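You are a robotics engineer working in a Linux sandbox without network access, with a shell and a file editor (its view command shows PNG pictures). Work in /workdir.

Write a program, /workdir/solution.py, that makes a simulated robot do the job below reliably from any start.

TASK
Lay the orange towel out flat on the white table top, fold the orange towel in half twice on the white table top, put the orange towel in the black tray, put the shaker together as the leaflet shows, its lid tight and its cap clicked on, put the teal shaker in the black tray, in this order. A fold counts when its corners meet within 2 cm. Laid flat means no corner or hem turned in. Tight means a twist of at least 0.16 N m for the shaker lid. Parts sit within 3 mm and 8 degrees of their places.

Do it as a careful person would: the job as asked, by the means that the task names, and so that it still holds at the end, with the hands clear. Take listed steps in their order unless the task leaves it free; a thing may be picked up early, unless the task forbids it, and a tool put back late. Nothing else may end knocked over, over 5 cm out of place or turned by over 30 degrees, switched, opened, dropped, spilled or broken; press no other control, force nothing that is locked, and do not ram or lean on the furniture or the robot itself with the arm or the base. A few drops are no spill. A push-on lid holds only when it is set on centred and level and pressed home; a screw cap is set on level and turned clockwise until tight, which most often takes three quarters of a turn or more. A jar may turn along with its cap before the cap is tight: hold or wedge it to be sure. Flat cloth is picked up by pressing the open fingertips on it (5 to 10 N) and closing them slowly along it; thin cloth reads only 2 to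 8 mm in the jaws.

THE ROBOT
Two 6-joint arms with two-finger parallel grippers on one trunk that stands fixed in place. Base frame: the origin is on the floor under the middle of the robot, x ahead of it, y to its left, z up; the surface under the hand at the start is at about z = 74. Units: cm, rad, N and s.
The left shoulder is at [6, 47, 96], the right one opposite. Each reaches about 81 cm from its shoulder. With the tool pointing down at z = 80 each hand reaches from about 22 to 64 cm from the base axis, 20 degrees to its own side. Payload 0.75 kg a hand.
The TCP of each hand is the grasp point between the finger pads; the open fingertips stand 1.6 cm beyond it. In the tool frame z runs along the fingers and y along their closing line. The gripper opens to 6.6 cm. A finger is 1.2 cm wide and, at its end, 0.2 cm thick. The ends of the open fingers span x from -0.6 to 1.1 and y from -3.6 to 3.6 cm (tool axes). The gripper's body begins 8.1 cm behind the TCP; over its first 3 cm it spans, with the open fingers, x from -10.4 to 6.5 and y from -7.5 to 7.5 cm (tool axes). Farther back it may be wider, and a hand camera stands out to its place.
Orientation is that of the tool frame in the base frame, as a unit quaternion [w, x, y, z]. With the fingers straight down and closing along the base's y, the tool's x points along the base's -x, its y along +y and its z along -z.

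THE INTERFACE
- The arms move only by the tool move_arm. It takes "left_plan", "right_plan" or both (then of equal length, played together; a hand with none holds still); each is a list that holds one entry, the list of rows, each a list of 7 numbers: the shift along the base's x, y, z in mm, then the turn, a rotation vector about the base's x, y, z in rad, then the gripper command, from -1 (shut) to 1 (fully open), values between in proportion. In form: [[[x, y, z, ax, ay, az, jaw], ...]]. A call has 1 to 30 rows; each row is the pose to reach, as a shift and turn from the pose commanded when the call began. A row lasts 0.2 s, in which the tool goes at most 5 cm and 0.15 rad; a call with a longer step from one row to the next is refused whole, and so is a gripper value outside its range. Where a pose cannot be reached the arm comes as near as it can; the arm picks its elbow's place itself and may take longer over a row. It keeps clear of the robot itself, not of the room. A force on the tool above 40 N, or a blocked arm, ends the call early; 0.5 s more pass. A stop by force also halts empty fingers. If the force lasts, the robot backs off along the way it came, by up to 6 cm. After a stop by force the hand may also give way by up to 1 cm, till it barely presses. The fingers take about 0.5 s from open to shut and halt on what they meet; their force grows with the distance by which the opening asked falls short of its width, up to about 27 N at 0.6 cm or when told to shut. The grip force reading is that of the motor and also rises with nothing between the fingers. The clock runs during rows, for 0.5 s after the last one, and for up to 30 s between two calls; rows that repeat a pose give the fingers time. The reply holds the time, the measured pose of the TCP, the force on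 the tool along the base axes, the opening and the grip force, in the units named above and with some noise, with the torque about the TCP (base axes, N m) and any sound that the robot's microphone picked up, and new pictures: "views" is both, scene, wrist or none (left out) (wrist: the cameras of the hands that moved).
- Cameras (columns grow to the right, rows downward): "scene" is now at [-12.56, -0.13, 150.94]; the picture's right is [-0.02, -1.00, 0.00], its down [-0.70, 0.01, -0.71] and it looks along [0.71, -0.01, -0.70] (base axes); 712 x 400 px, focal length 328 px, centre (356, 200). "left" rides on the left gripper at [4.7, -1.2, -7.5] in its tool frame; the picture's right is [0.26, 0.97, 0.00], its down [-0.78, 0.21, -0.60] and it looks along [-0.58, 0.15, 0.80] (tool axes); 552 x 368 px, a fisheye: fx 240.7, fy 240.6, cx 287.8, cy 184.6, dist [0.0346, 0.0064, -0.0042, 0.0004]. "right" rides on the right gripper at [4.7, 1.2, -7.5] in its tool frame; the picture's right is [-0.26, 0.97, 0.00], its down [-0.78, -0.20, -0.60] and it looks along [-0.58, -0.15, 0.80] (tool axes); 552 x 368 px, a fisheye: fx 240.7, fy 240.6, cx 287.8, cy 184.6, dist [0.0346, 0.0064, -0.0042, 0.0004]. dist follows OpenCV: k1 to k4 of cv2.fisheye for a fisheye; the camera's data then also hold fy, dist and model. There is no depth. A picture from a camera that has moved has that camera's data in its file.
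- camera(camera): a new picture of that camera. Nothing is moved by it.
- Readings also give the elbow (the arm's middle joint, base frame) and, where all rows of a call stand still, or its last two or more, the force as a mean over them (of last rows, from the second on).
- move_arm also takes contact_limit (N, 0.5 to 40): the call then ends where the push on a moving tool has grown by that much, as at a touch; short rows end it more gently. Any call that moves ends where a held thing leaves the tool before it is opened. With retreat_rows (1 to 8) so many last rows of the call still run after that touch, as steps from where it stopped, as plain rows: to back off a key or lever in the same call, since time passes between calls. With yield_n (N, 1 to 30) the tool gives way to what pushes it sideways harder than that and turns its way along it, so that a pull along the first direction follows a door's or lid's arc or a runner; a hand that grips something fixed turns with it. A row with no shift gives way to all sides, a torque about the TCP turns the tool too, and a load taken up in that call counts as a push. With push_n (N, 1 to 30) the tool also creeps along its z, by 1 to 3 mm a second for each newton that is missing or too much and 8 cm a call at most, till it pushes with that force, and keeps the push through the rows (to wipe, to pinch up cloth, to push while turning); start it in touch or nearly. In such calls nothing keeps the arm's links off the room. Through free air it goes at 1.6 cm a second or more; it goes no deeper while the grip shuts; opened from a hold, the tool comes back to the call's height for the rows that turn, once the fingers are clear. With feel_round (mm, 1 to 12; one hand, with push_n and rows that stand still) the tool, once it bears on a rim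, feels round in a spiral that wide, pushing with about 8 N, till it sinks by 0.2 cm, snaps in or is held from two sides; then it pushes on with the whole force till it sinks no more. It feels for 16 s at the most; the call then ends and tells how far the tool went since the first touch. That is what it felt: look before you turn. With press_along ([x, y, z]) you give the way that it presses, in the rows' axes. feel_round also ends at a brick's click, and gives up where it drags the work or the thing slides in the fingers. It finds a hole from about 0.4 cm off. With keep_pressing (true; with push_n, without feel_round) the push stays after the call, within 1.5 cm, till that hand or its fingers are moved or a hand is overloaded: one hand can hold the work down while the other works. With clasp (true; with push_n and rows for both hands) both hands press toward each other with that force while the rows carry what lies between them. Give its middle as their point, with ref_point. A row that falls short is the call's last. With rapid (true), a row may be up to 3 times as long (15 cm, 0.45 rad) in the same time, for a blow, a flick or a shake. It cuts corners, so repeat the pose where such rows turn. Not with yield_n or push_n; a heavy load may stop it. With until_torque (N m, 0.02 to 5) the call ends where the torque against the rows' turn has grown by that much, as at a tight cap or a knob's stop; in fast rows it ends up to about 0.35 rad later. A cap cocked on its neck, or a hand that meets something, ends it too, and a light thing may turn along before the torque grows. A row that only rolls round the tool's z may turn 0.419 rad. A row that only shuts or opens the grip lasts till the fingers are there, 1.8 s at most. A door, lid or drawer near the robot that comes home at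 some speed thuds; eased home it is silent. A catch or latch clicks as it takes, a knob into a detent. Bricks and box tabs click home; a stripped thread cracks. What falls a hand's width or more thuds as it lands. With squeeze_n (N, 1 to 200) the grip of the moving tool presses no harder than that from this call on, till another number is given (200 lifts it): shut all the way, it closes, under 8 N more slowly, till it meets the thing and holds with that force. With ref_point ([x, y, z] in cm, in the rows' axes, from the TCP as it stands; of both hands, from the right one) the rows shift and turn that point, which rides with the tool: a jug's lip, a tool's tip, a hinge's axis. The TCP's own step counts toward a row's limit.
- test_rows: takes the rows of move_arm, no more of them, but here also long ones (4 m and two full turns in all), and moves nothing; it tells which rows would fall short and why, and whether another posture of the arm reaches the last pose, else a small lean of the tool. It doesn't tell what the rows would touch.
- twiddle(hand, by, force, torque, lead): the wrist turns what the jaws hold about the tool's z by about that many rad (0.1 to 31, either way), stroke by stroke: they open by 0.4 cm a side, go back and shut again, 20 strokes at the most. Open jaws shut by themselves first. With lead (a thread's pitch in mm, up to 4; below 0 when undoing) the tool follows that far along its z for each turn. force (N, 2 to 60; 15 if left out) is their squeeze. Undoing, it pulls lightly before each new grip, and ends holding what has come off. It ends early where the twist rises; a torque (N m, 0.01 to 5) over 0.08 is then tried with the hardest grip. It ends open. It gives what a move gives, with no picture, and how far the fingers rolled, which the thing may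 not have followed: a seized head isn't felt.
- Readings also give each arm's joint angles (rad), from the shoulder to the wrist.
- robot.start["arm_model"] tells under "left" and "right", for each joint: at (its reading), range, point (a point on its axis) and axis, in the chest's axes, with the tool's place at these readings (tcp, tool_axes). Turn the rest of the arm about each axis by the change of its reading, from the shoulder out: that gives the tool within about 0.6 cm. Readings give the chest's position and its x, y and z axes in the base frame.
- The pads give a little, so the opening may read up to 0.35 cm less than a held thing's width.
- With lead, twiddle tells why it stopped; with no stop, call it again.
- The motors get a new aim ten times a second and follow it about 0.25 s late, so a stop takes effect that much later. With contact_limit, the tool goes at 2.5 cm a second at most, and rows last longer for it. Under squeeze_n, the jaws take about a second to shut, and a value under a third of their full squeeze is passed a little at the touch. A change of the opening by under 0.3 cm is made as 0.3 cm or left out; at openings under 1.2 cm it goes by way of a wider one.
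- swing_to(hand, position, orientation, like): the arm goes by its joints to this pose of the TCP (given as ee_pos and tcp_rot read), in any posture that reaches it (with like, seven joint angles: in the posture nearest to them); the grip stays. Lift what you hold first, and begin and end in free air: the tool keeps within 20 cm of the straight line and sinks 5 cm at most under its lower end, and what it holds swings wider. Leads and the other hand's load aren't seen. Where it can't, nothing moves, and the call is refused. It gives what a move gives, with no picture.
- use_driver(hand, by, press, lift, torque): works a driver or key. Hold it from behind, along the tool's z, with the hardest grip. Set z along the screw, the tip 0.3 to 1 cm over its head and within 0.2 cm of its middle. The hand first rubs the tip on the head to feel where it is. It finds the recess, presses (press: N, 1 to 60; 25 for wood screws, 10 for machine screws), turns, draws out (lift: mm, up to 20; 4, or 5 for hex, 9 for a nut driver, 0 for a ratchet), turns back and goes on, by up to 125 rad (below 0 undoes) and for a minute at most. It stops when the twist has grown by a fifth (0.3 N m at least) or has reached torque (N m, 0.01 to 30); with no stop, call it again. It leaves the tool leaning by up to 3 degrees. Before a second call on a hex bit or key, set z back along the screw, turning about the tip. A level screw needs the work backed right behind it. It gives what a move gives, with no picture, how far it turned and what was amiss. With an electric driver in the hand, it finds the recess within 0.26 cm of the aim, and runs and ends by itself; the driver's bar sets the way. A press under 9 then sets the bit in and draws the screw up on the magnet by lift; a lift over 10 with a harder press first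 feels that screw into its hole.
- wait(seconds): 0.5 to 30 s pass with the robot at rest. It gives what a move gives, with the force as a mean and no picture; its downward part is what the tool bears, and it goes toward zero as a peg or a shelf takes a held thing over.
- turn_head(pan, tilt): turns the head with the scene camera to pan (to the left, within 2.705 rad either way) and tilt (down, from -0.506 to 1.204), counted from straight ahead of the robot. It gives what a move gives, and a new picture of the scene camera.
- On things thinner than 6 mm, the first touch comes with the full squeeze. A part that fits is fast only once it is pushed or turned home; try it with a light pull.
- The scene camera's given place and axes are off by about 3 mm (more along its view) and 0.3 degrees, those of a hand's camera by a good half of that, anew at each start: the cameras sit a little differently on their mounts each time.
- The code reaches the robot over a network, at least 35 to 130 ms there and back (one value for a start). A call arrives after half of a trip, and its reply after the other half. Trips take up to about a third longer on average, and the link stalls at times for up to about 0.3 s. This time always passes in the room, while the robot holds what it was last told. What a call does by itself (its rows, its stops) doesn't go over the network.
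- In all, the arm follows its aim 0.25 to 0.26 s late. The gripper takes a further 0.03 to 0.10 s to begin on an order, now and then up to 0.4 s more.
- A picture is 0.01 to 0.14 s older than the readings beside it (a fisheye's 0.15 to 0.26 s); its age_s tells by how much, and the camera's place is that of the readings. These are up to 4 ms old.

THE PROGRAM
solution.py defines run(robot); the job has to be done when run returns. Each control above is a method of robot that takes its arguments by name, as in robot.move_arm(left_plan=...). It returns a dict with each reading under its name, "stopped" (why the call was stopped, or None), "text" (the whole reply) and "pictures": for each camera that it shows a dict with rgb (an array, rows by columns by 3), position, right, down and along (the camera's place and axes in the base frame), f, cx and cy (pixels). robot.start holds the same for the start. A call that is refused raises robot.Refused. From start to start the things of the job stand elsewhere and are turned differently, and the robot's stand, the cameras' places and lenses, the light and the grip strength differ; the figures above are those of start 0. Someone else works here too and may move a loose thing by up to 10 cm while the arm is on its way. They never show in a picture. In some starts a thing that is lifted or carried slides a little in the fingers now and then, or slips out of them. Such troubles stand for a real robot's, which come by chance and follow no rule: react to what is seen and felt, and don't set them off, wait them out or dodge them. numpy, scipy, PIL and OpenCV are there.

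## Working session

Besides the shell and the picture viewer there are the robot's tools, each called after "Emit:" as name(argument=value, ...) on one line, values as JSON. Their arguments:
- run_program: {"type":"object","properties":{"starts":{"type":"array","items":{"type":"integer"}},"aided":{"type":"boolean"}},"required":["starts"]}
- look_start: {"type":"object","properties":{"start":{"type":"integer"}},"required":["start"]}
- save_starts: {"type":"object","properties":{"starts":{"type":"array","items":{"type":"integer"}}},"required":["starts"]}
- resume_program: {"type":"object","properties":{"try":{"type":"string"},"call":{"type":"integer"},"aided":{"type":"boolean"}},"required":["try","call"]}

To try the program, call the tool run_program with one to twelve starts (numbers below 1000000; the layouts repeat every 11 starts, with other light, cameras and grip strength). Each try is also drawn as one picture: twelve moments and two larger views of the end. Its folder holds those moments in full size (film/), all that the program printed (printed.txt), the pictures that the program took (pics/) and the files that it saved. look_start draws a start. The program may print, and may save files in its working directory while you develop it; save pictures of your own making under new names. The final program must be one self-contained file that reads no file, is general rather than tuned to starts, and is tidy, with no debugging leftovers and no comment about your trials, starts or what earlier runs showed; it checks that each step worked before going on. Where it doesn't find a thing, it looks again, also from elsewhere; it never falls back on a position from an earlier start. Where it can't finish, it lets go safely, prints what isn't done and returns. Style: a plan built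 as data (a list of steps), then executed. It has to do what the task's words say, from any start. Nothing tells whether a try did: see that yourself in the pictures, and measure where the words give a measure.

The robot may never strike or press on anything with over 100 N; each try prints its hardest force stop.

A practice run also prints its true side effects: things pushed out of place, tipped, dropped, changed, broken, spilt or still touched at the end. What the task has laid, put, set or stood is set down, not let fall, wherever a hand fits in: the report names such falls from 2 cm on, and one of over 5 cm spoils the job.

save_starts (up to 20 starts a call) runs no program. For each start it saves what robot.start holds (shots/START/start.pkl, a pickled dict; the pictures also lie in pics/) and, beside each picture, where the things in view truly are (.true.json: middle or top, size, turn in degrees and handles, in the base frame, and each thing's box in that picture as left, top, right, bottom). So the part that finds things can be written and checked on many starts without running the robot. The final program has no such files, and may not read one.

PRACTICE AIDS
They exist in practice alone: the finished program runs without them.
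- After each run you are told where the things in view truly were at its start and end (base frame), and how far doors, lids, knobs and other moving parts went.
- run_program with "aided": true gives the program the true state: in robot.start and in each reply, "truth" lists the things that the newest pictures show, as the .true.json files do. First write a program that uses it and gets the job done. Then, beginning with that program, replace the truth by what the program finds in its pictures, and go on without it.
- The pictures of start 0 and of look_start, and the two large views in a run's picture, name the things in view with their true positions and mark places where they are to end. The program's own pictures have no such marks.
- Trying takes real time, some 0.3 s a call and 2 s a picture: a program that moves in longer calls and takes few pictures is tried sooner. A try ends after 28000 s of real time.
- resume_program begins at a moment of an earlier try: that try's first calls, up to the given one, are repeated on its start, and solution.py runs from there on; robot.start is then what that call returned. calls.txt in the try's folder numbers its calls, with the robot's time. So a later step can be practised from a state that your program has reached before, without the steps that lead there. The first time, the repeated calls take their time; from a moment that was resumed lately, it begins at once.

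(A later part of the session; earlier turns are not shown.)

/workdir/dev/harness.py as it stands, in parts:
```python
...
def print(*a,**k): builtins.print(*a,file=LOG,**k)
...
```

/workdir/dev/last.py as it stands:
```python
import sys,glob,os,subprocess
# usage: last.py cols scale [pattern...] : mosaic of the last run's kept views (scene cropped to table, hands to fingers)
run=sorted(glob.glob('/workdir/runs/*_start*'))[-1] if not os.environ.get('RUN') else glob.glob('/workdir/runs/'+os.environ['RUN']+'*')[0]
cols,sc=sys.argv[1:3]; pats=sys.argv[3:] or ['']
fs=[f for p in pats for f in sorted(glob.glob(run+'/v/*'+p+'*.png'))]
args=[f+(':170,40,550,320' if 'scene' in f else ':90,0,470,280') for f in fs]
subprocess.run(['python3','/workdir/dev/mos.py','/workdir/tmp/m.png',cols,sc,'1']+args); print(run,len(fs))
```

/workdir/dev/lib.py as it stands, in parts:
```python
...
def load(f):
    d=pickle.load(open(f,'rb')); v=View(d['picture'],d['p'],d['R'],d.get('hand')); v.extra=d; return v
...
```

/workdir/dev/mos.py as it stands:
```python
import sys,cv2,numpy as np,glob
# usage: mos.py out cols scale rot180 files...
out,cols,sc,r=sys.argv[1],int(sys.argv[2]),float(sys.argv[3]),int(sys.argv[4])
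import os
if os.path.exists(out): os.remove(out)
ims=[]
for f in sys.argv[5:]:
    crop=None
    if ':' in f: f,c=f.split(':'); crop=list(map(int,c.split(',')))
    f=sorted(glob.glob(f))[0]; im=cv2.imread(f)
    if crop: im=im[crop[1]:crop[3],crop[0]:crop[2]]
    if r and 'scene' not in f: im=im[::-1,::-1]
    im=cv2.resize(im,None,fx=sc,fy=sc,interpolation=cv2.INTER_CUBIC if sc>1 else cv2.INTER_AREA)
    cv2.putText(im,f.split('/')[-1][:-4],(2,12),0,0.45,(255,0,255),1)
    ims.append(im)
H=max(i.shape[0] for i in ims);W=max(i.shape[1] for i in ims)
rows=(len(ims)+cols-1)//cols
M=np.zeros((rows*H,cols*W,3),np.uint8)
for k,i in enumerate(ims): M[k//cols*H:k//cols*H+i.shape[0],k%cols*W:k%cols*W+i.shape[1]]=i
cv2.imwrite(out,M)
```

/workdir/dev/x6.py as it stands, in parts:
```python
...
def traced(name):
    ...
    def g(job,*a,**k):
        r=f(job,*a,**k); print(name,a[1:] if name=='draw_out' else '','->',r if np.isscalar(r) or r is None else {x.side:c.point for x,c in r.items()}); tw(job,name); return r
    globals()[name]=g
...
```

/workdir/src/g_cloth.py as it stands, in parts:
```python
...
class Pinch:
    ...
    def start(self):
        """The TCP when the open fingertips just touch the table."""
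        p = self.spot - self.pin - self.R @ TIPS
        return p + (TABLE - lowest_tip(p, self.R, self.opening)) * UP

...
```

Emit:
run_program(starts=[0,1,2,3,4,5,6,7], aided=true)

```text
start 0: the program ran to its end; ended at 469 s after 219 calls; force stops 0; side effects: none; picture: runs/024_start0/film.png
truly, at the start (base frame, cm): orange towel middle [62.5, 12.7, 76.5], its own corners [[65.9, 21.6, 74.3], [59.9, 7.1, 74.3], [56.5, -2.1, 74.3], [67.2, 23.5, 74.3]], 24% lying open; white table top top [59.5, -9.0, 74.0], turned -90.0 degrees; black tray top [52.1, -42.5, 74.4], turned -99.0 degrees; teal shaker middle [49.6, 15.8, 81.5], turned -106.0 degrees; whisk ball middle [41.0, 9.6, 75.8], turned -88.0 degrees; yellow strainer middle [34.0, 34.8, 75.1], turned -79.0 degrees; carry ring middle [44.3, 30.1, 74.4], turned 16.0 degrees; shaker lid middle [54.9, 27.5, 76.3], turned 87.0 degrees; spout cap middle [35.7, 11.7, 74.8], turned 89.0 degrees; blue tap lever middle [42.7, 44.7, 74.8], turned -90.0 degrees; white tap lever middle [51.7, 44.7, 74.8], turned -90.0 degrees; orange seal cup middle [41.5, 51.8, 74.6], turned -90.0 degrees; coil spring middle [46.5, 51.7, 74.7], turned -90.0 degrees; screw bonnet middle [52.5, 50.8, 74.8], turned 90.0 degrees
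truly, at the end (base frame, cm): orange towel middle [49.1, -9.3, 75.8], its own corners [[48.9, -9.3, 74.3], [52.4, -1.3, 77.1], [37.6, -13.5, 75.7], [45.8, 8.1, 74.4]], 33% lying open; white table top top [59.5, -9.0, 74.0], turned -90.0 degrees; black tray top [52.1, -42.5, 74.4], turned -99.0 degrees; teal shaker middle [59.7, 34.6, 81.5], turned -99.0 degrees; whisk ball middle [28.0, 28.1, 75.8], turned -82.0 degrees; yellow strainer middle [34.0, 34.8, 75.1], turned -79.0 degrees; carry ring middle [44.3, 30.1, 74.4], turned 16.0 degrees; shaker lid middle [54.9, 27.5, 76.3], turned 87.0 degrees; spout cap middle [27.6, 36.5, 74.8], turned 101.0 degrees; black tray middle [52.1, -42.5, 75.4], turned -99.0 degrees; shaker leaflet middle [77.0, 3.1, 87.3], turned -108.0 degrees; blue tap lever middle [42.7, 44.7, 74.8], turned -90.0 degrees

start 1: the program ran to its end; ended at 417 s after 191 calls; force stops 0; side effects: none; picture: runs/024_start1/film.png
truly, at the start (base frame, cm): orange towel middle [62.4, 12.2, 76.4], its own corners [[65.6, 22.9, 74.3], [59.7, 7.6, 74.3], [52.9, -2.4, 74.3], [67.5, 23.6, 78.5]], 29% lying open; white table top top [59.5, -9.0, 74.0], turned -90.0 degrees; black tray top [50.9, -41.2, 74.4], turned -83.0 degrees; teal shaker middle [37.6, 13.9, 81.5], turned -70.0 degrees; whisk ball middle [44.9, 15.8, 75.8], turned -97.0 degrees; yellow strainer middle [29.0, 27.5, 75.1], turned -95.0 degrees; carry ring middle [44.7, 30.0, 74.4], turned 34.0 degrees; shaker lid middle [55.2, 30.7, 76.3], turned 71.0 degrees; spout cap middle [53.3, 20.9, 74.8], turned 96.0 degrees; blue tap lever middle [42.7, 44.7, 74.8], turned -90.0 degrees; black tray middle [50.9, -41.2, 75.4], turned -83.0 degrees
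truly, at the end (base frame, cm): orange towel middle [47.6, -8.5, 75.7], its own corners [[48.5, 9.5, 74.3], [42.4, -20.9, 74.9], [54.2, -5.3, 74.3], [40.3, -4.6, 74.3]], 32% lying open; white table top top [59.5, -9.0, 74.0], turned -90.0 degrees; teal shaker middle [60.5, 35.4, 81.5], turned -81.0 degrees; whisk ball middle [35.1, 36.0, 75.8], turned -97.0 degrees; yellow strainer middle [29.0, 27.5, 75.1], turned -95.0 degrees; carry ring middle [44.7, 30.0, 74.4], turned 34.0 degrees; shaker lid middle [55.2, 30.7, 76.3], turned 71.0 degrees; spout cap middle [27.6, 35.6, 74.8], turned 97.0 degrees; shaker leaflet middle [78.6, 8.1, 87.3], turned -78.0 degrees; orange seal cup middle [41.5, 57.3, 74.6], turned -90.0 degrees; orange seal cup middle [41.5, 51.8, 74.6], turned -90.0 degrees; black tray middle [50.9, -41.2, 75.4], turned -83.0 degrees; blue tap lever middle [42.7, 44.7, 74.8], turned -90.0 degrees; screw bonnet middle [52.5, 57.8, 74.8], turned 90.0 degrees; screw bonnet middle [52.5, 50.8, 74.8], turned 90.0 degrees; white tap lever middle [51.7, 44.7, 74.8], turned -90.0 degrees

start 2: the program ran to its end; ended at 588 s after 237 calls; force stops 0; side effects: none; picture: runs/024_start2/film.png
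truly, at the start (base frame, cm): orange towel middle [62.3, 12.7, 76.6], its own corners [[65.9, 21.6, 74.3], [59.9, 7.1, 74.3], [56.5, -2.1, 74.3], [67.8, 22.6, 75.3]], 23% lying open; white table top top [59.5, -9.0, 74.0], turned -90.0 degrees; black tray top [56.2, -45.7, 74.4], turned -88.0 degrees; teal shaker middle [47.0, 10.4, 81.5], turned -54.0 degrees; whisk ball middle [38.8, 8.2, 75.8], turned -98.0 degrees; yellow strainer middle [35.0, 29.1, 75.1], turned -82.0 degrees; carry ring middle [47.4, 30.8, 74.4], turned 14.0 degrees; shaker lid middle [60.6, 28.3, 76.3], turned 106.0 degrees; spout cap middle [44.4, 18.6, 74.8], turned 104.0 degrees; blue tap lever middle [42.7, 44.7, 74.8], turned -90.0 degrees
truly, at the end (base frame, cm): orange towel middle [42.0, -3.7, 75.5], its own corners [[49.6, 0.7, 74.3], [37.6, 0.1, 76.2], [59.2, -13.8, 74.4], [31.4, 5.9, 74.5]], 37% lying open; white table top top [59.5, -9.0, 74.0], turned -90.0 degrees; teal shaker middle [56.6, 35.2, 81.5], turned -55.0 degrees; whisk ball middle [27.5, 34.1, 75.8], turned -92.0 degrees; yellow strainer middle [35.0, 29.1, 75.1], turned -82.0 degrees; carry ring middle [47.4, 30.8, 74.4], turned 14.0 degrees; shaker lid middle [60.6, 28.3, 76.3], turned 106.0 degrees; spout cap middle [29.5, 26.9, 74.8], turned 97.0 degrees; orange seal cup middle [41.5, 57.3, 74.6], turned -90.0 degrees; orange seal cup middle [41.5, 51.8, 74.6], turned -90.0 degrees; blue tap lever middle [42.7, 44.7, 74.8], turned -90.0 degrees; coil spring middle [46.5, 57.2, 74.7], turned -90.0 degrees; coil spring middle [46.5, 51.7, 74.7], turned -90.0 degrees; screw bonnet middle [52.5, 57.8, 74.8], turned 90.0 degrees; screw bonnet middle [52.5, 50.8, 74.8], turned 90.0 degrees; white tap lever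 middle [51.7, 44.7, 74.8], turned -90.0 degrees

start 3: the program ran to its end; ended at 730 s after 298 calls; force stops 0; side effects: none; picture: runs/024_start3/film.png
truly, at the start (base frame, cm): orange towel middle [62.2, 12.5, 76.7], its own corners [[65.8, 21.8, 74.3], [59.8, 7.1, 74.3], [56.1, -2.1, 74.3], [67.3, 22.3, 74.4]], 22% lying open; white table top top [59.5, -9.0, 74.0], turned -90.0 degrees; black tray top [50.7, -39.1, 74.4], turned -77.0 degrees; teal shaker middle [51.6, 17.8, 81.5], turned -91.0 degrees; whisk ball middle [35.8, 14.2, 75.8], turned -89.0 degrees; yellow strainer middle [30.7, 30.5, 75.1], turned -76.0 degrees; carry ring middle [43.5, 31.6, 74.4], turned 0.0 degrees; shaker lid middle [60.8, 25.7, 76.3], turned 56.0 degrees; spout cap middle [48.4, 24.9, 74.8], turned 82.0 degrees; orange seal cup middle [41.5, 57.3, 74.6], turned -90.0 degrees; orange seal cup middle [41.5, 51.8, 74.6], turned -90.0 degrees; screw bonnet middle [52.5, 57.8, 74.8], turned 90.0 degrees; coil spring middle [46.5, 51.7, 74.7], turned -90.0 degrees; tap body middle [51.8, 90.8, 77.2], turned -90.0 degrees; valve stem middle [43.0, 96.7, 78.1], turned -90.0 degrees; screw bonnet middle [52.5, 50.8, 74.8], turned 90.0 degrees
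truly, at the end (base frame, cm): orange towel middle [45.0, -2.8, 76.1], its own corners [[50.5, -7.0, 74.3], [42.5, 0.7, 74.2], [43.3, 10.7, 75.7], [51.9, -16.7, 76.5]], 25% lying open; white table top top [59.5, -9.0, 74.0], turned -90.0 degrees; black tray top [50.7, -39.1, 74.4], turned -77.0 degrees; teal shaker middle [60.4, 35.0, 81.5], turned -131.0 degrees; whisk ball middle [34.0, 36.0, 75.8], turned -32.0 degrees; yellow strainer middle [30.7, 30.5, 75.1], turned -76.0 degrees; carry ring middle [43.5, 31.6, 74.4], turned 0.0 degrees; shaker lid middle [53.6, 35.2, 76.3], turned 62.0 degrees; spout cap middle [27.0, 36.9, 74.8], turned 84.0 degrees; orange seal cup middle [41.5, 57.3, 74.6], turned -90.0 degrees; orange seal cup middle [41.5, 51.8, 74.6], turned -90.0 degrees; blue tap lever middle [42.7, 44.7, 74.8], turned -90.0 degrees; shaker leaflet middle [77.1, 0.6, 87.3], turned -91.0 degrees; screw bonnet middle [52.5, 57.8, 74.8], turned 90.0 degrees; screw bonnet middle [52.5, 50.8, 74.8], turned 90.0 degrees; white tap lever middle [51.7, 44.7, 74.8], turned -90.0 degrees

start 4: the program ran to its end; ended at 529 s after 254 calls; force stops 1, the hardest at 40 N; side effects: none; picture: runs/024_start4/film.png
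truly, at the start (base frame, cm): orange towel middle [62.3, 12.7, 76.5], its own corners [[65.9, 21.6, 74.3], [59.9, 7.1, 74.3], [56.4, -2.1, 74.3], [67.5, 23.1, 74.3]], 23% lying open; white table top top [59.5, -9.0, 74.0], turned -90.0 degrees; black tray top [50.0, -40.0, 74.4], turned -104.0 degrees; teal shaker middle [51.1, 17.7, 81.5], turned -92.0 degrees; whisk ball middle [33.6, 19.8, 75.8], turned -63.0 degrees; yellow strainer middle [31.3, 27.2, 75.1], turned -84.0 degrees; carry ring middle [44.0, 32.9, 74.4], turned 14.0 degrees; shaker lid middle [56.1, 28.0, 76.3], turned 105.0 degrees; spout cap middle [41.4, 14.7, 74.8], turned 89.0 degrees; orange seal cup middle [41.5, 57.3, 74.6], turned -90.0 degrees; coil spring middle [46.5, 57.2, 74.7], turned -90.0 degrees; orange seal cup middle [41.5, 51.8, 74.6], turned -90.0 degrees; screw bonnet middle [52.5, 57.8, 74.8], turned 90.0 degrees; tap body middle [51.8, 90.8, 77.2], turned -90.0 degrees; valve stem middle [43.0, 96.7, 78.1], turned -90.0 degrees; screw bonnet middle [52.5, 50.8, 74.8], turned 90.0 degrees
truly, at the end (base frame, cm): orange towel middle [42.0, -4.5, 75.2], its own corners [[41.1, -1.7, 74.3], [38.7, 13.2, 74.3], [39.4, -11.5, 74.8], [43.2, -21.3, 74.3]], 42% lying open; white table top top [59.5, -9.0, 74.0], turned -90.0 degrees; black tray top [50.0, -40.0, 74.4], turned -104.0 degrees; teal shaker middle [60.6, 35.7, 81.5], turned -117.0 degrees; whisk ball middle [33.1, 28.8, 75.8], turned -36.0 degrees; yellow strainer middle [54.1, 35.4, 75.1], turned -90.0 degrees; carry ring middle [44.0, 32.9, 74.4], turned 14.0 degrees; shaker lid middle [29.1, 35.1, 76.3], turned 98.0 degrees; spout cap middle [27.4, 28.0, 74.8], turned 179.0 degrees; black tray middle [50.0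, -40.0, 75.4], turned -104.0 degrees; orange seal cup middle [41.5, 57.3, 74.6], turned -90.0 degrees; orange seal cup middle [41.5, 51.8, 74.6], turned -90.0 degrees; blue tap lever middle [42.7, 44.7, 74.8], turned -90.0 degrees; screw bonnet middle [52.5, 57.8, 74.8], turned 90.0 degrees; screw bonnet middle [52.5, 50.8, 74.8], turned 90.0 degrees; white tap lever middle [51.7, 44.7, 74.8], turned -90.0 degrees

start 5: the program ran to its end; ended at 739 s after 327 calls; force stops 1, the hardest at 40 N; side effects: none; picture: runs/024_start5/film.png
truly, at the start (base frame, cm): orange towel middle [62.4, 12.7, 76.5], its own corners [[65.9, 21.6, 74.3], [59.9, 7.1, 74.3], [56.5, -2.1, 74.3], [67.2, 23.3, 74.3]], 24% lying open; white table top top [59.5, -9.0, 74.0], turned -90.0 degrees; black tray top [53.4, -43.9, 74.4], turned -83.0 degrees; teal shaker middle [46.9, 9.5, 81.5], turned -69.0 degrees; whisk ball middle [31.6, 16.2, 75.8], turned -83.0 degrees; yellow strainer middle [30.2, 26.7, 75.1], turned -68.0 degrees; carry ring middle [50.7, 18.9, 74.4], turned -14.0 degrees; shaker lid middle [55.1, 28.3, 76.3], turned 77.0 degrees; spout cap middle [41.3, 24.6, 74.8], turned 93.0 degrees; black tray middle [53.4, -43.9, 75.4], turned -83.0 degrees
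truly, at the end (base frame, cm): orange towel middle [49.0, -7.3, 75.6], its own corners [[39.4, 11.8, 75.0], [58.5, -10.3, 74.3], [56.6, -1.9, 74.3], [46.0, -14.5, 74.3]], 36% lying open; black tray top [53.4, -43.9, 74.4], turned -83.0 degrees; teal shaker middle [60.9, 34.5, 81.5], turned -109.0 degrees; whisk ball middle [27.6, 34.9, 75.8], turned -77.0 degrees; yellow strainer middle [30.2, 26.7, 75.1], turned -68.0 degrees; carry ring middle [46.7, 32.7, 74.4], turned 0.0 degrees; shaker lid middle [55.1, 28.3, 76.3], turned 77.0 degrees; spout cap middle [41.3, 24.6, 74.8], turned 93.0 degrees; black tray middle [53.4, -43.9, 75.4], turned -83.0 degrees; shaker leaflet middle [75.8, 4.4, 87.3], turned -105.0 degrees; blue tap lever middle [42.7, 44.7, 74.8], turned -90.0 degrees; white tap lever middle [51.7, 44.7, 74.8], turned -90.0 degrees; orange seal cup middle [41.5, 51.8, 74.6], turned -90.0 degrees

start 6: the program ran to its end; ended at 565 s after 257 calls; force stops 0; side effects: none; picture: runs/024_start6/film.png
truly, at the start (base frame, cm): orange towel middle [62.5, 12.7, 76.5], its own corners [[65.9, 21.6, 74.3], [59.9, 7.1, 74.3], [56.5, -2.1, 74.3], [67.2, 23.5, 74.3]], 24% lying open; white table top top [59.5, -9.0, 74.0], turned -90.0 degrees; black tray top [59.6, -39.9, 74.4], turned -86.0 degrees; teal shaker middle [50.9, 14.9, 81.5], turned -68.0 degrees; whisk ball middle [34.8, 9.5, 75.8], turned -126.0 degrees; yellow strainer middle [40.7, 34.2, 75.1], turned -69.0 degrees; carry ring middle [51.5, 25.1, 74.4], turned -1.0 degrees; shaker lid middle [63.5, 32.0, 76.3], turned 53.0 degrees; spout cap middle [42.3, 23.1, 74.8], turned 67.0 degrees; orange seal cup middle [41.5, 57.3, 74.6], turned -90.0 degrees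; orange seal cup middle [41.5, 51.8, 74.6], turned -90.0 degrees; screw bonnet middle [52.5, 57.8, 74.8], turned 90.0 degrees; coil spring middle [46.5, 51.7, 74.7], turned -90.0 degrees; tap body middle [51.8, 90.8, 77.2], turned -90.0 degrees; valve stem middle [43.0, 96.7, 78.1], turned -90.0 degrees; screw bonnet middle [52.5, 50.8, 74.8], turned 90.0 degrees
truly, at the end (base frame, cm): orange towel middle [42.1, 1.0, 75.0], its own corners [[40.0, -17.4, 74.7], [30.0, 19.5, 74.8], [58.8, 16.4, 74.4], [37.1, -5.0, 80.7]], 66% lying open; teal shaker middle [56.2, 35.0, 81.5], turned -60.0 degrees; whisk ball middle [47.3, 28.4, 75.8], turned -83.0 degrees; yellow strainer middle [40.7, 34.2, 75.1], turned -69.0 degrees; carry ring middle [33.0, 28.8, 74.4], turned 2.0 degrees; shaker lid middle [63.5, 32.0, 76.3], turned 53.0 degrees; spout cap middle [48.6, 36.6, 74.8], turned 72.0 degrees; shaker leaflet middle [80.9, 9.8, 87.3], turned -93.0 degrees; white tap lever middle [51.7, 44.7, 74.8], turned -90.0 degrees; blue tap lever middle [42.7, 44.7, 74.8], turned -90.0 degrees; screw bonnet middle [52.5, 50.8, 74.8], turned 90.0 degrees; orange seal cup middle [41.5, 51.8, 74.6], turned -90.0 degrees; screw bonnet middle [52.5, 57.8, 74.8], turned 90.0 degrees; black tray middle [59.6, -39.9, 75.4], turned -86.0 degrees

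start 7: the program ran to its end; ended at 174 s after 84 calls; force stops 0; side effects: none; picture: runs/024_start7/film.png
truly, at the start (base frame, cm): orange towel middle [62.5, 12.7, 76.5], its own corners [[65.9, 21.6, 74.3], [59.9, 7.1, 74.3], [56.5, -2.1, 74.3], [67.2, 23.5, 74.3]], 24% lying open; white table top top [59.5, -9.0, 74.0], turned -90.0 degrees; black tray top [46.1, -43.7, 74.4], turned -97.0 degrees; teal shaker middle [37.5, 13.1, 81.5], turned -81.0 degrees; whisk ball middle [29.5, 18.0, 75.8], turned -103.0 degrees; yellow strainer middle [36.9, 27.5, 75.1], turned -66.0 degrees; carry ring middle [50.6, 32.4, 74.4], turned -37.0 degrees; shaker lid middle [65.0, 31.1, 76.3], turned 123.0 degrees; spout cap middle [53.6, 18.7, 74.8], turned 100.0 degrees; blue tap lever middle [42.7, 44.7, 74.8], turned -90.0 degrees
truly, at the end (base frame, cm): orange towel middle [62.5, 12.7, 76.5], its own corners [[65.9, 21.6, 74.3], [59.9, 7.1, 74.3], [56.5, -2.1, 74.3], [67.2, 23.5, 74.3]], 24% lying open; white table top top [59.5, -9.0, 74.0], turned -90.0 degrees; black tray top [46.1, -43.7, 74.4], turned -97.0 degrees; teal shaker middle [37.5, 13.1, 81.5], turned -81.0 degrees; whisk ball middle [28.0, 27.7, 75.8], turned -110.0 degrees; yellow strainer middle [36.9, 27.5, 75.1], turned -66.0 degrees; carry ring middle [50.6, 32.4, 74.4], turned -37.0 degrees; shaker lid middle [65.0, 31.1, 76.3], turned 123.0 degrees; spout cap middle [53.6, 18.7, 74.8], turned 100.0 degrees; blue tap lever middle [42.7, 44.7, 74.8], turned -90.0 degrees; folded blue t-shirt middle [44.5, -72.7, 79.2], turned -90.0 degrees; white tap lever middle [51.7, 44.7, 74.8], turned -90.0 degrees; coil spring middle [46.5, 51.7, 74.7], turned -90.0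 degrees; folded blue t-shirt middle [44.5, -73.2, 77.1], turned -89.0 degrees; black tray middle [46.1, -43.7, 75.4], turned -97.0 degrees; orange seal cup middle [41.5, 57.3, 74.6], turned -90.0 degrees
<run_path>.Trouble: the left hand cannot reach [40. 24. 97.]
```

```bash
cd /workdir; for n in 0 1 2 3 4 5 6; do echo "=== $n"; grep -E "^(draw_out|stretch|pinch_up|TROUBLE|CHECK|apart|   box|   \[)" runs/024_start$n/log.txt | cut -c1-150 | sed -n '/pinch_up/,$p' | tr '\n' ';' | sed 's/pinch_up  -> /P:/g; s/draw_out //g; s/array//g'; echo; done; tail -12 runs/024_start7/log.txt
```

```text
=== 0
P:True;(-60,) -> {'left': ([43.4 , 14.03, 74.  ]), 'right': ([ 39.71, -15.93,  74.  ])};   [153] move_arm STOPPED: stopped in row 9 (left hand): the held thing left the tool; the commanded pose is now the measured one;P:True;apart 27.050219070866092;stretch  -> False;TROUBLE the hands do not hold a long hem;CHECK spread False;P:True;(-60,) -> {'left': ([42.64,  7.08, 74.  ]), 'right': ([ 41.27, -20.93,  74.  ])};TROUBLE the ends of the hem were missed;CHECK spread False;P:True;(-60,) -> {'left': ([45.63,  8.19, 74.  ]), 'right': ([ 38.53, -18.21,  74.  ])};TROUBLE the ends of the hem were missed;CHECK spread False;
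=== 1
P:True;(-60,) -> None;(-20,) -> None;(-100,) -> None;(30,) -> {'left': ([48.87,  9.22, 74.  ]), 'right': ([ 40.  , -23.14,  74.  ])};TROUBLE the ends of the hem were missed;CHECK spread False;P:False;TROUBLE the corner of the towel was missed;CHECK spread False;TROUBLE the corner of the towel was missed;CHECK spread False;
=== 2
P:True;(-60,) -> None;(-20,) -> None;(-100,) -> None;(30,) -> None;(80,) -> None;TROUBLE no long hem of the towel came free;CHECK spread False;P:True;(-60,) -> None;(-20,) -> None;(-100,) -> None;(30,) -> None;(80,) -> None;TROUBLE no long hem of the towel came free;CHECK spread False;P:True;   [236] move_arm STOPPED: stopped in row 8 (right hand): the held thing left the tool; the commanded pose is now the measured one;TROUBLE the towel slipped from the fingers;CHECK spread False;
=== 3
P:True;(-60,) -> None;(-20,) -> None;(-100,) -> None;(30,) -> None;(80,) -> {'left': ([35.92, -0.01, 74.  ]), 'right': ([ 46.88, -23.83,  74.  ])};TROUBLE the ends of the hem were missed;CHECK spread False;P:True;(-60,) -> None;(-20,) -> None;(-100,) -> None;(30,) -> None;(80,) -> None;TROUBLE no long hem of the towel came free;CHECK spread False;P:True;(-60,) -> None;(-20,) -> None;(-100,) -> None;(30,) -> None;(80,) -> None;TROUBLE no long hem of the towel came free;CHECK spread False;
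=== 4
P:True;(-60,) -> None;(-20,) -> None;(-100,) -> {'left': ([46.82,  5.39, 74.  ]), 'right': ([ 39.61, -18.24,  74.  ])};TROUBLE the ends of the hem were missed;CHECK spread False;   [214] move_arm STOPPED: stopped in row 4 (right hand): the held thing left the tool; the commanded pose is now the measured one;P:True;(-60,) -> {'left': ([35.54,  2.7 , 74.  ]), 'right': ([58.44, -8.79, 74.  ])};   [236] move_arm STOPPED: stopped in row 3 (left hand): the held thing left the tool; the commanded pose is now the measured one;P:True;apart 30.760211998991327;stretch  -> False;TROUBLE the hands do not hold a long hem;CHECK spread False;TROUBLE the corner of the towel was missed;CHECK spread False;
=== 5
P:True;(-60,) -> None;(-20,) -> None;(-100,) -> None;(30,) -> {'left': ([43.15, 11.22, 74.  ]), 'right': ([ 39. , -16.8,  74. ])};   [221] move_arm STOPPED: stopped in row 7 (left hand): the held thing left the tool; the commanded pose is now the measured one;P:True;apart 38.62333861314989;stretch  -> False;TROUBLE the hands do not hold a long hem;CHECK spread False;P:True;(-60,) -> {'left': ([34.01,  9.21, 74.  ]), 'right': ([ 54.14, -23.47,  74.  ])};   [266] move_arm STOPPED: stopped in row 5 (right hand): the held thing left the tool; the commanded pose is now the measured one;P:True;apart 38.79628926827156;stretch  -> False;TROUBLE the hands do not hold a long hem;CHECK spread False;P:True;(-60,) -> None;(-20,) -> {'left': ([43.14,  8.31, 74.  ]), 'right': ([ 38.7 , -19.59,  74.  ])};P:True;apart 30.190738476346986;stretch  -> False;TROUBLE the hands do not hold a long hem;CHECK spread False;
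=== 6
P:True;(-60,) -> None;(-20,) -> None;(-100,) -> None;(30,) -> None;(80,) -> None;TROUBLE no long hem of the towel came free;CHECK spread False;   [199] move_arm STOPPED: stopped in row 2 (right hand): the held thing left the tool; the commanded pose is now the measured one;P:True;(-60,) -> {'left': ([40.09, 14.3 , 74.  ]), 'right': ([ 43.82, -24.88,  74.  ])};   [221] move_arm STOPPED: stopped in row 5 (right hand): the held thing left the tool; the commanded pose is now the measured one;P:True;apart 41.15780933792705;stretch  -> True;   [234] move_arm: left hand out of reach, approached as far as the arm can: row 1 (row 1: the arm can't take that pose from this posture; short by 0.;   box [[28.9, 19.3], [58.5, 17.4], [54.8, -26.7], [28.0, -24.3]] [29.74 44.29 26.92 43.65] misfit 1.03 area 1251.7200000000003;CHECK spread False;   [251] move_arm STOPPED: stopped in row 5 (left hand): the held thing left the tool; the commanded pose is now the measured one;P:False;TROUBLE the ends of the hem were missed;CHECK spread False;
    bench.go(arm, p + over, R, opening=FULL_OPENING)
    ~~~~~~~~^^^^^^^^^^^^^^^^^^^^^^^^^^^^^^^^^^^^^^^^
  File "solution.py", line 882, in go
    return self.rig.follow({arm: [(above, R), (p, R)]}, speed=16, opening=opening)
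           ~~~~~~~~~~~~~~~^^^^^^^^^^^^^^^^^^^^^^^^^^^^^^^^^^^^^^^^^^^^^^^^^^^^^^^^
  File "solution.py", line 355, in follow
    commands[arm] = (arm.aims(path), [jaw] * len(path))
                     ~~~~~~~~^^^^^^
  File "solution.py", line 259, in aims
    raise Trouble(f"the {self.side} hand cannot reach {np.round(p)}")
<run_path>.Trouble: the left hand cannot reach [40. 24. 97.]
```

```bash
cd /workdir && sed -n '/checkpoint room/,$p' runs/024_start0/log.txt | cut -c1-260; RUN=024_start0 python3 dev/last.py 5 0.85 >/dev/null; ls runs/024_start0/v/*.png | sed 's/.*\///' | tr '\n' ' '; fs=$(ls runs/024_start0/v/*.png | awk -F/ '$4>="013"' | grep -v "[0-9]_scene_c" | sed 's/\(.*scene.*\)/\1:170,40,550,320/; s/\(.*_c[0-9]*.png\)$/\1:90,0,470,280/'); python3 dev/mos.py tmp/m.png 5 0.85 1 $fs
```

```text
== checkpoint room call 124 t 229.7 real 277
   corners [([56.4, -2.0], 41, 0.73), ([67.9, 26.8], -123, 1.79), ([55.7, 21.8], -11, 2.24)]
   corners [([56.4, -2.0], 41, 0.73), ([67.9, 26.8], -123, 1.79), ([55.7, 21.8], -11, 2.24)]
   corners [([56.4, -2.0], 41, 0.73), ([67.9, 26.8], -123, 1.79), ([55.7, 21.8], -11, 2.24)]
   [131] move_arm STOPPED: stopped in row 6 (right hand): the held thing left the tool; the commanded pose is now the measured one
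pinch_up  -> True
>> pinch_up c133 [[65.9, 21.6, 74.3], [59.9, 7.1, 74.3], [56.7, -3.0, 76.2], [67.2, 23.5, 74.3]] 0.23 82.9 open 6.55 0.65 sides [15.69 10.59 28.5   2.3 ] diag [26.26 17.95]
   corners [([39.7, -15.9], 49, 0.79), ([43.4, 14.0], -126, 1.05)]
draw_out (-60,) -> {'left': array([43.4 , 14.03, 74.  ]), 'right': array([ 39.71, -15.93,  74.  ])}
>> draw_out c140 [[42.9, 13.9, 74.8], [46.5, -20.6, 74.9], [49.8, -24.9, 97.1], [44.6, -15.2, 74.3]] 0.3 97.1 open 6.55 0.41 sides [34.69  5.42 11.01 29.15] diag [39.41  5.72]
set_aside  -> None
>> set_aside c144 [[42.9, 13.9, 74.8], [48.5, -18.3, 79.1], [52.0, -2.0, 76.9], [44.6, -15.2, 74.3]] 0.35 79.1 open 6.55 4.46 sides [32.68 16.67 15.13 29.15] diag [18.32  4.98]
   [153] move_arm STOPPED: stopped in row 9 (left hand): the held thing left the tool; the commanded pose is now the measured one
pinch_up  -> True
>> pinch_up c155 [[42.3, 13.0, 76.6], [47.7, -19.0, 78.8], [52.2, -1.9, 76.9], [42.6, -13.8, 74.3]] 0.31 80.3 open 0.34 0.76 sides [32.45 17.68 15.29 26.8 ] diag [17.89  7.28]
apart 27.050219070866092
stretch  -> False
>> stretch c159 [[49.7, 11.6, 105.5], [52.7, -4.3, 74.5], [61.3, -17.2, 74.9], [51.3, -15.9, 102.1]] 0.17 107.4 open 0.27 0.74 sides [16.18 15.5  10.08 27.55] diag [31.05 11.68]
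TROUBLE the hands do not hold a long hem
CHECK spread False
>> spread c163 [[36.8, 10.9, 75.8], [52.7, -4.6, 74.3], [59.3, -19.1, 74.4], [41.2, -17.0, 74.3]] 0.45 78.9 open 4.52 4.48 sides [22.2  15.93 18.22 28.24] diag [37.5  16.91]
== checkpoint spread call 163 t 329.4 real 520
   corners [([36.6, -16.5], 37, 0.35), ([50.8, -22.6], 69, 0.9), ([59.3, -19.1], 155, 0.46), ([59.0, 7.5], -136, 0.8), ([37.9, 11.2], -50, 1.34)]
   corners [([36.6, -16.5], 37, 0.35), ([50.8, -22.6], 69, 0.9), ([59.3, -19.1], 155, 0.46), ([59.0, 7.5], -136, 0.8), ([37.9, 11.2], -50, 1.34)]
   corners [([36.6, -16.5], 37, 0.35), ([50.8, -22.6], 69, 0.9), ([59.3, -19.1], 155, 0.46), ([59.0, 7.5], -136, 0.8), ([37.9, 11.2], -50, 1.34)]
pinch_up  -> True
>> pinch_up c175 [[35.8, 10.1, 75.4], [52.7, -4.6, 74.3], [59.3, -19.1, 74.4], [40.4, -14.2, 76.7]] 0.44 79.1 open 4.52 1.1 sides [22.4  15.93 19.52 24.73] diag [37.48 15.6 ]
   corners [([41.3, -20.9], 36, 1.1), ([42.6, 7.1], -53, 0.55)]
draw_out (-60,) -> {'left': array([42.64,  7.08, 74.  ]), 'right': array([ 41.27, -20.93,  74.  ])}
>> draw_out c182 [[47.6, -12.1, 75.4], [42.4, 3.7, 74.3], [47.3, -17.4, 74.3], [50.5, -21.6, 94.2]] 0.26 97.2 open 4.52 1.01 sides [16.63 21.66  5.28  9.93] diag [ 5.31 26.57]
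set_aside  -> None
>> set_aside c186 [[48.0, -11.9, 75.2], [42.5, 3.7, 74.3], [47.4, -17.3, 74.3], [55.9, -5.5, 76.2]] 0.28 80.1 open 4.52 4.54 sides [16.54 21.56 14.54 10.17] diag [ 5.43 16.25]
TROUBLE the ends of the hem were missed
CHECK spread False
>> spread c191 [[48.0, -11.9, 75.2], [42.5, 3.7, 74.3], [47.4, -17.3, 74.3], [55.9, -5.5, 76.2]] 0.28 80.1 open 6.61 6.61 sides [16.54 21.56 14.54 10.17] diag [ 5.43 16.25]
== checkpoint spread call 191 t 398.8 real 646
   corners [([40.5, -13.5], 24, 1.23), ([64.5, -8.0], 177, 1.09), ([43.1, 7.0], -55, 0.65)]
   corners [([40.5, -13.5], 24, 1.23), ([64.5, -8.0], 177, 1.09), ([43.1, 7.0], -55, 0.65)]
   corners [([40.5, -13.5], 24, 1.23), ([64.5, -8.0], 177, 1.09), ([43.1, 7.0], -55, 0.65)]
pinch_up  -> True
>> pinch_up c203 [[47.9, -11.4, 75.2], [43.6, 4.4, 74.3], [47.1, -16.9, 74.3], [55.8, -5.2, 76.2]] 0.27 80.2 open 6.61 0.43 sides [16.37 21.59 14.58 10.04] diag [ 5.56 15.52]
   corners [([38.5, -18.2], 12, 0.48), ([58.6, -2.6], -167, 0.77), ([45.6, 8.2], -82, 0.53), ([36.2, -4.5], 9, 1.25)]
draw_out (-60,) -> {'left': array([45.63,  8.19, 74.  ]), 'right': array([ 38.53, -18.21,  74.  ])}
>> draw_out c210 [[48.9, -9.3, 74.3], [49.2, -24.3, 91.5], [38.2, -18.3, 74.3], [45.4, 8.2, 74.4]] 0.34 95.1 open 6.61 0.36 sides [15.   12.53 27.46 17.85] diag [13.98 32.72]
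set_aside  -> None
>> set_aside c214 [[48.9, -9.3, 74.3], [52.3, -1.4, 77.1], [37.6, -13.5, 75.7], [45.8, 8.1, 74.4]] 0.33 79.9 open 6.61 4.45 sides [ 8.6  19.04 23.1  17.67] diag [12.06 11.51]
TROUBLE the ends of the hem were missed
CHECK spread False
>> spread c219 [[48.9, -9.3, 74.3], [52.4, -1.3, 77.1], [37.6, -13.5, 75.7], [45.8, 8.1, 74.4]] 0.33 79.8 open 6.61 6.55 sides [ 8.73 19.18 23.1  17.67] diag [12.06 11.49]
== checkpoint spread call 219 t 468.6 real 738
001_left_c60.png 002_left_c65.png 003_left_c81.png 004_left_c84.png 005_left_c86.png 006_left_c98.png 007_left_c100.png 008_left_c105.png 009_left_c121.png 010_room_scene.png 011_scene_c125.png 012_right_c127.png 013_pinch_up_scene.png 014_scene_c139.png 015_draw_out_scene.png 016_set_aside_scene.png 017_left_c147.png 018_right_c148.png 019_pinch_up_scene.png 020_stretch_scene.png 021_spread_scene.png 022_scene_c167.png 023_right_c169.png 024_pinch_up_scene.png 025_scene_c181.png 026_draw_out_scene.png 027_set_aside_scene.png 028_left_c189.png 029_right_c190.png 030_spread_scene.png 031_scene_c195.png 032_right_c197.png 033_pinch_up_scene.png 034_scene_c209.png 035_draw_out_scene.png 036_set_aside_scene.png 037_left_c217.png 038_right_c218.png 039_spread_scene.png 
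```

View /workdir/tmp/m.png

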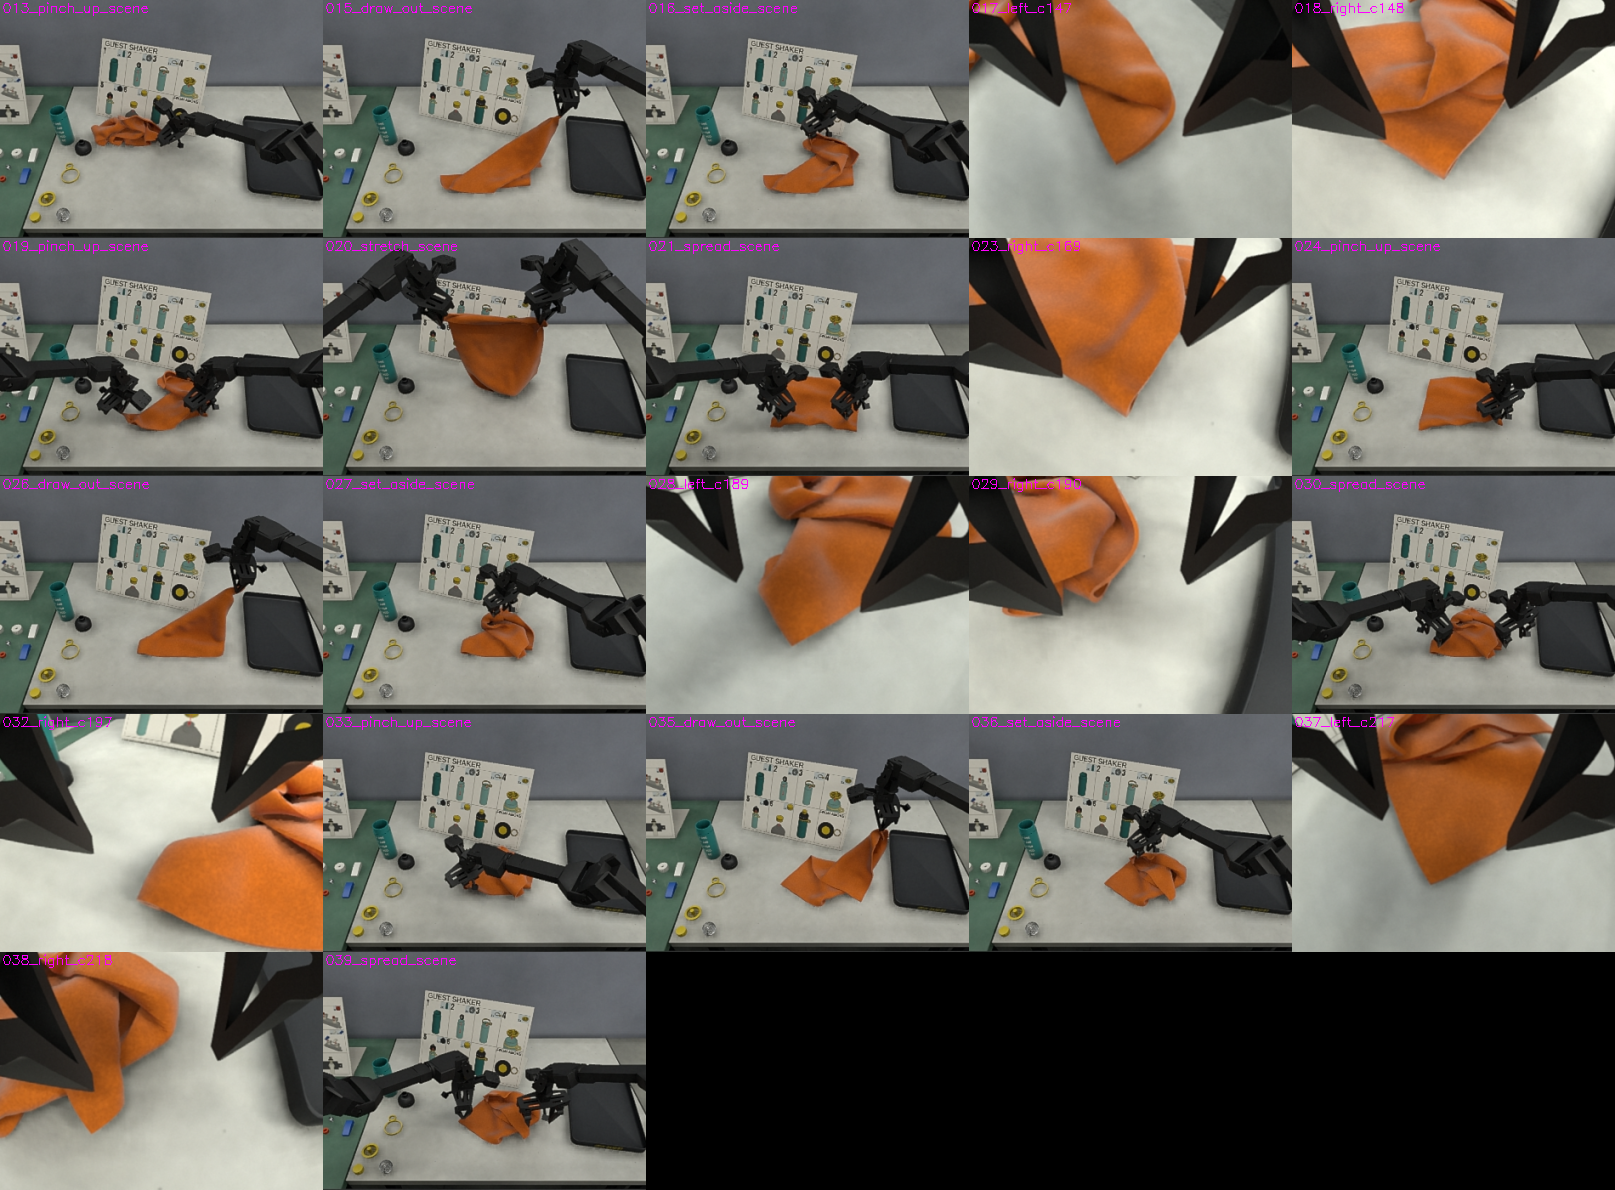

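```bash
cd /workdir && grep -h "STOPPED" runs/024_start*/log.txt | grep -v "held thing" | cut -c1-250; tail -3 runs/024_start7/calls.txt | cut -c1-300; grep -B2 -A2 "\[236\]" runs/024_start2/log.txt | cut -c1-250; python3 - <<'E'
import pickle
s=pickle.load(open('shots/0/start.pkl','rb'))
print(s['arm_model']['left']['range'], s['arm_model']['left']['at'])
print(s.keys())
E
grep -B3 -A1 "force" runs/024_start4/log.txt runs/024_start5/log.txt | cut -c1-220 | head -30
```

```text
   [58] move_arm STOPPED: stopped in row 1 (right hand): the force on the tool passed its limit at 40 N (the readings are from after the stop); the commanded pose is now the measured one
   [72] move_arm STOPPED: stopped in row 1 (left hand): the force on the tool passed its limit at 40 N (the readings are from after the stop); the commanded pose is now the measured one
82 171.7 s move_arm
83 171.8 s camera
84 174.2 s move_arm
pinch_up  -> True
>> pinch_up c235 [[49.7, 0.6, 74.3], [37.6, 0.0, 76.2], [59.2, -13.8, 74.4], [31.4, 5.9, 74.6]] 0.36 80.2 open 6.57 0.32 sides [12.11 25.63 34.07 19.05] diag [17.25  8.56]
   [236] move_arm STOPPED: stopped in row 8 (right hand): the held thing left the tool; the commanded pose is now the measured one
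TROUBLE the towel slipped from the fingers
CHECK spread False
[[-3.05433, 3.05433], [-1.81514, 1.22173], [0.0, 0.0], [0.03491, 3.10669], [-3.05433, 3.05433], [-1.8326, 2.19911], [-3.05433, 3.05433]] [0.73705, 0.24487, 0.0, 1.42035, 0.00035, 1.49976, 0.73304]
dict_keys(['stopped', 'text', 'time', 'left_ee_pos', 'left_tcp_rot', 'left_ft_force', 'left_moment', 'left_opening', 'left_grip_force', 'left_joint angles', 'left_elbow', 'right_ee_pos', 'right_tcp_rot', 'right_ft_force', 'right_moment', 'right_opening', 'right_grip_force', 'right_joint angles', 'right_elbow', 'chest position', 'chest axes', 'head pan, tilt', 'pictures', 'arm_model'])
runs/024_start4/log.txt:   [58] move_arm STOPPED: stopped in row 1 (right hand): the force on the tool passed its limit at 40 N (the readings are from after the stop); the commanded pose is now the measured one
runs/024_start4/log.txt-    bottle [51.34 17.62 74.  ] score 0.93 err [ 0.24 -0.07] tilt 0
--
runs/024_start5/log.txt-    tray (array([ 52.9 , -43.82,  74.  ]), 7.512154236227673, 36.42368776106491, 24.3659880358743) {'name': 'black tray', 'top': [53.4, -43.9, 74.4], 'size': [22.4, 34.4], 'yaw': -83.0}
runs/024_start5/log.txt-== checkpoint cal call 60 t 134.1 real 155
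runs/024_start5/log.txt-zone [ 29.  -25.5  74. ] ['bottle', 'ball', 'ring']
runs/024_start5/log.txt:   [72] move_arm STOPPED: stopped in row 1 (left hand): the force on the tool passed its limit at 40 N (the readings are from after the stop); the commanded pose is now the measured one
runs/024_start5/log.txt-   [92] move_arm STOPPED: stopped in row 3 (left hand): the held thing left the tool; the commanded pose is now the measured one
```

```bash
cd /workdir && sed -n '50,60p' runs/024_start4/calls.txt; sed -n '60,100p' runs/024_start5/calls.txt | tr '\n' ';'; sed -n '/zone/,/checkpoint room/p' runs/024_start5/log.txt | cut -c1-200; ls runs/024_start5/v/*.png | head -12 | sed 's/.*\///' | tr '\n' ' '; python3 dev/mos.py tmp/m.png 5 0.8 1 $(ls runs/024_start5/v/*.png | head -10 | sed 's/$/:90,0,470,280/')
```

```text
50 110.7 s move_arm
51 112.3 s move_arm
52 114.3 s move_arm
53 117.9 s move_arm
54 119.7 s move_arm
55 120.8 s move_arm
56 122.0 s move_arm
57 123.4 s move_arm
58 124.2 s move_arm
59 127.4 s move_arm
60 131.4 s move_arm
60 134.1 s move_arm;61 143.4 s move_arm;62 143.5 s camera;63 145.1 s move_arm;64 146.1 s move_arm;65 147.1 s move_arm;66 147.2 s camera;67 148.3 s move_arm;68 149.7 s move_arm;69 150.8 s move_arm;70 151.8 s move_arm;71 152.9 s move_arm;72 153.7 s move_arm;73 155.9 s move_arm;74 157.3 s move_arm;75 159.8 s move_arm;76 162.0 s move_arm;77 162.1 s camera;78 167.2 s move_arm;79 168.2 s move_arm;80 169.2 s move_arm;81 170.2 s move_arm;82 170.3 s camera;83 171.5 s move_arm;84 172.5 s move_arm;85 173.5 s move_arm;86 174.6 s move_arm;87 176.0 s move_arm;88 177.2 s move_arm;89 178.4 s move_arm;90 179.6 s move_arm;91 187.0 s move_arm;92 188.6 s move_arm;93 190.8 s move_arm;94 192.2 s move_arm;95 194.7 s move_arm;96 196.9 s move_arm;97 197.0 s camera;98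 199.6 s move_arm;99 206.4 s move_arm;100 207.5 s move_arm;zone [ 29.  -25.5  74. ] ['bottle', 'ball', 'ring']
   [72] move_arm STOPPED: stopped in row 1 (left hand): the force on the tool passed its limit at 40 N (the readings are from after the stop); the commanded pose is now the measured one
   [92] move_arm STOPPED: stopped in row 3 (left hand): the held thing left the tool; the commanded pose is now the measured one
>> room c171 [[65.9, 21.6, 74.3], [59.9, 7.1, 74.3], [56.5, -2.1, 74.3], [67.2, 23.3, 74.3]] 0.24 82.3 open 6.6 6.6 sides [15.69  9.81 27.56  2.14] diag [25.5  17.77]
    bottle [60.69 34.62 74.  ] score 0.96 err [-0.21  0.12] tilt 0
    ball [27.44 35.12 74.  ] score 0.63 err [-0.16  0.23] tilt 0
    ring [45.16 32.78 74.  ] score 0.74 err [-0.34  0.08] tilt 0
    strainer [29.78 26.81 74.  ] score 0.83 err [-0.42  0.11] tilt 0
    lid [54.75 28.38 74.  ] score 0.91 err [-0.35  0.07] tilt 0
    cap [40.94 24.75 74.  ] score 0.88 err [-0.36  0.15] tilt 0
    tray (array([ 52.9 , -43.82,  74.  ]), 7.512154236227673, 36.42368776106491, 24.3659880358743) {'name': 'black tray', 'top': [53.4, -43.9, 74.4], 'size': [22.4, 34.4], 'yaw': -83.0}
== checkpoint room call 171 t 308.3 real 391
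001_left_c62.png 002_left_c66.png 003_left_c77.png 004_left_c82.png 005_left_c97.png 006_left_c101.png 007_left_c103.png 008_left_c119.png 009_left_c122.png 010_left_c127.png 011_left_c143.png 012_left_c145.png 
```

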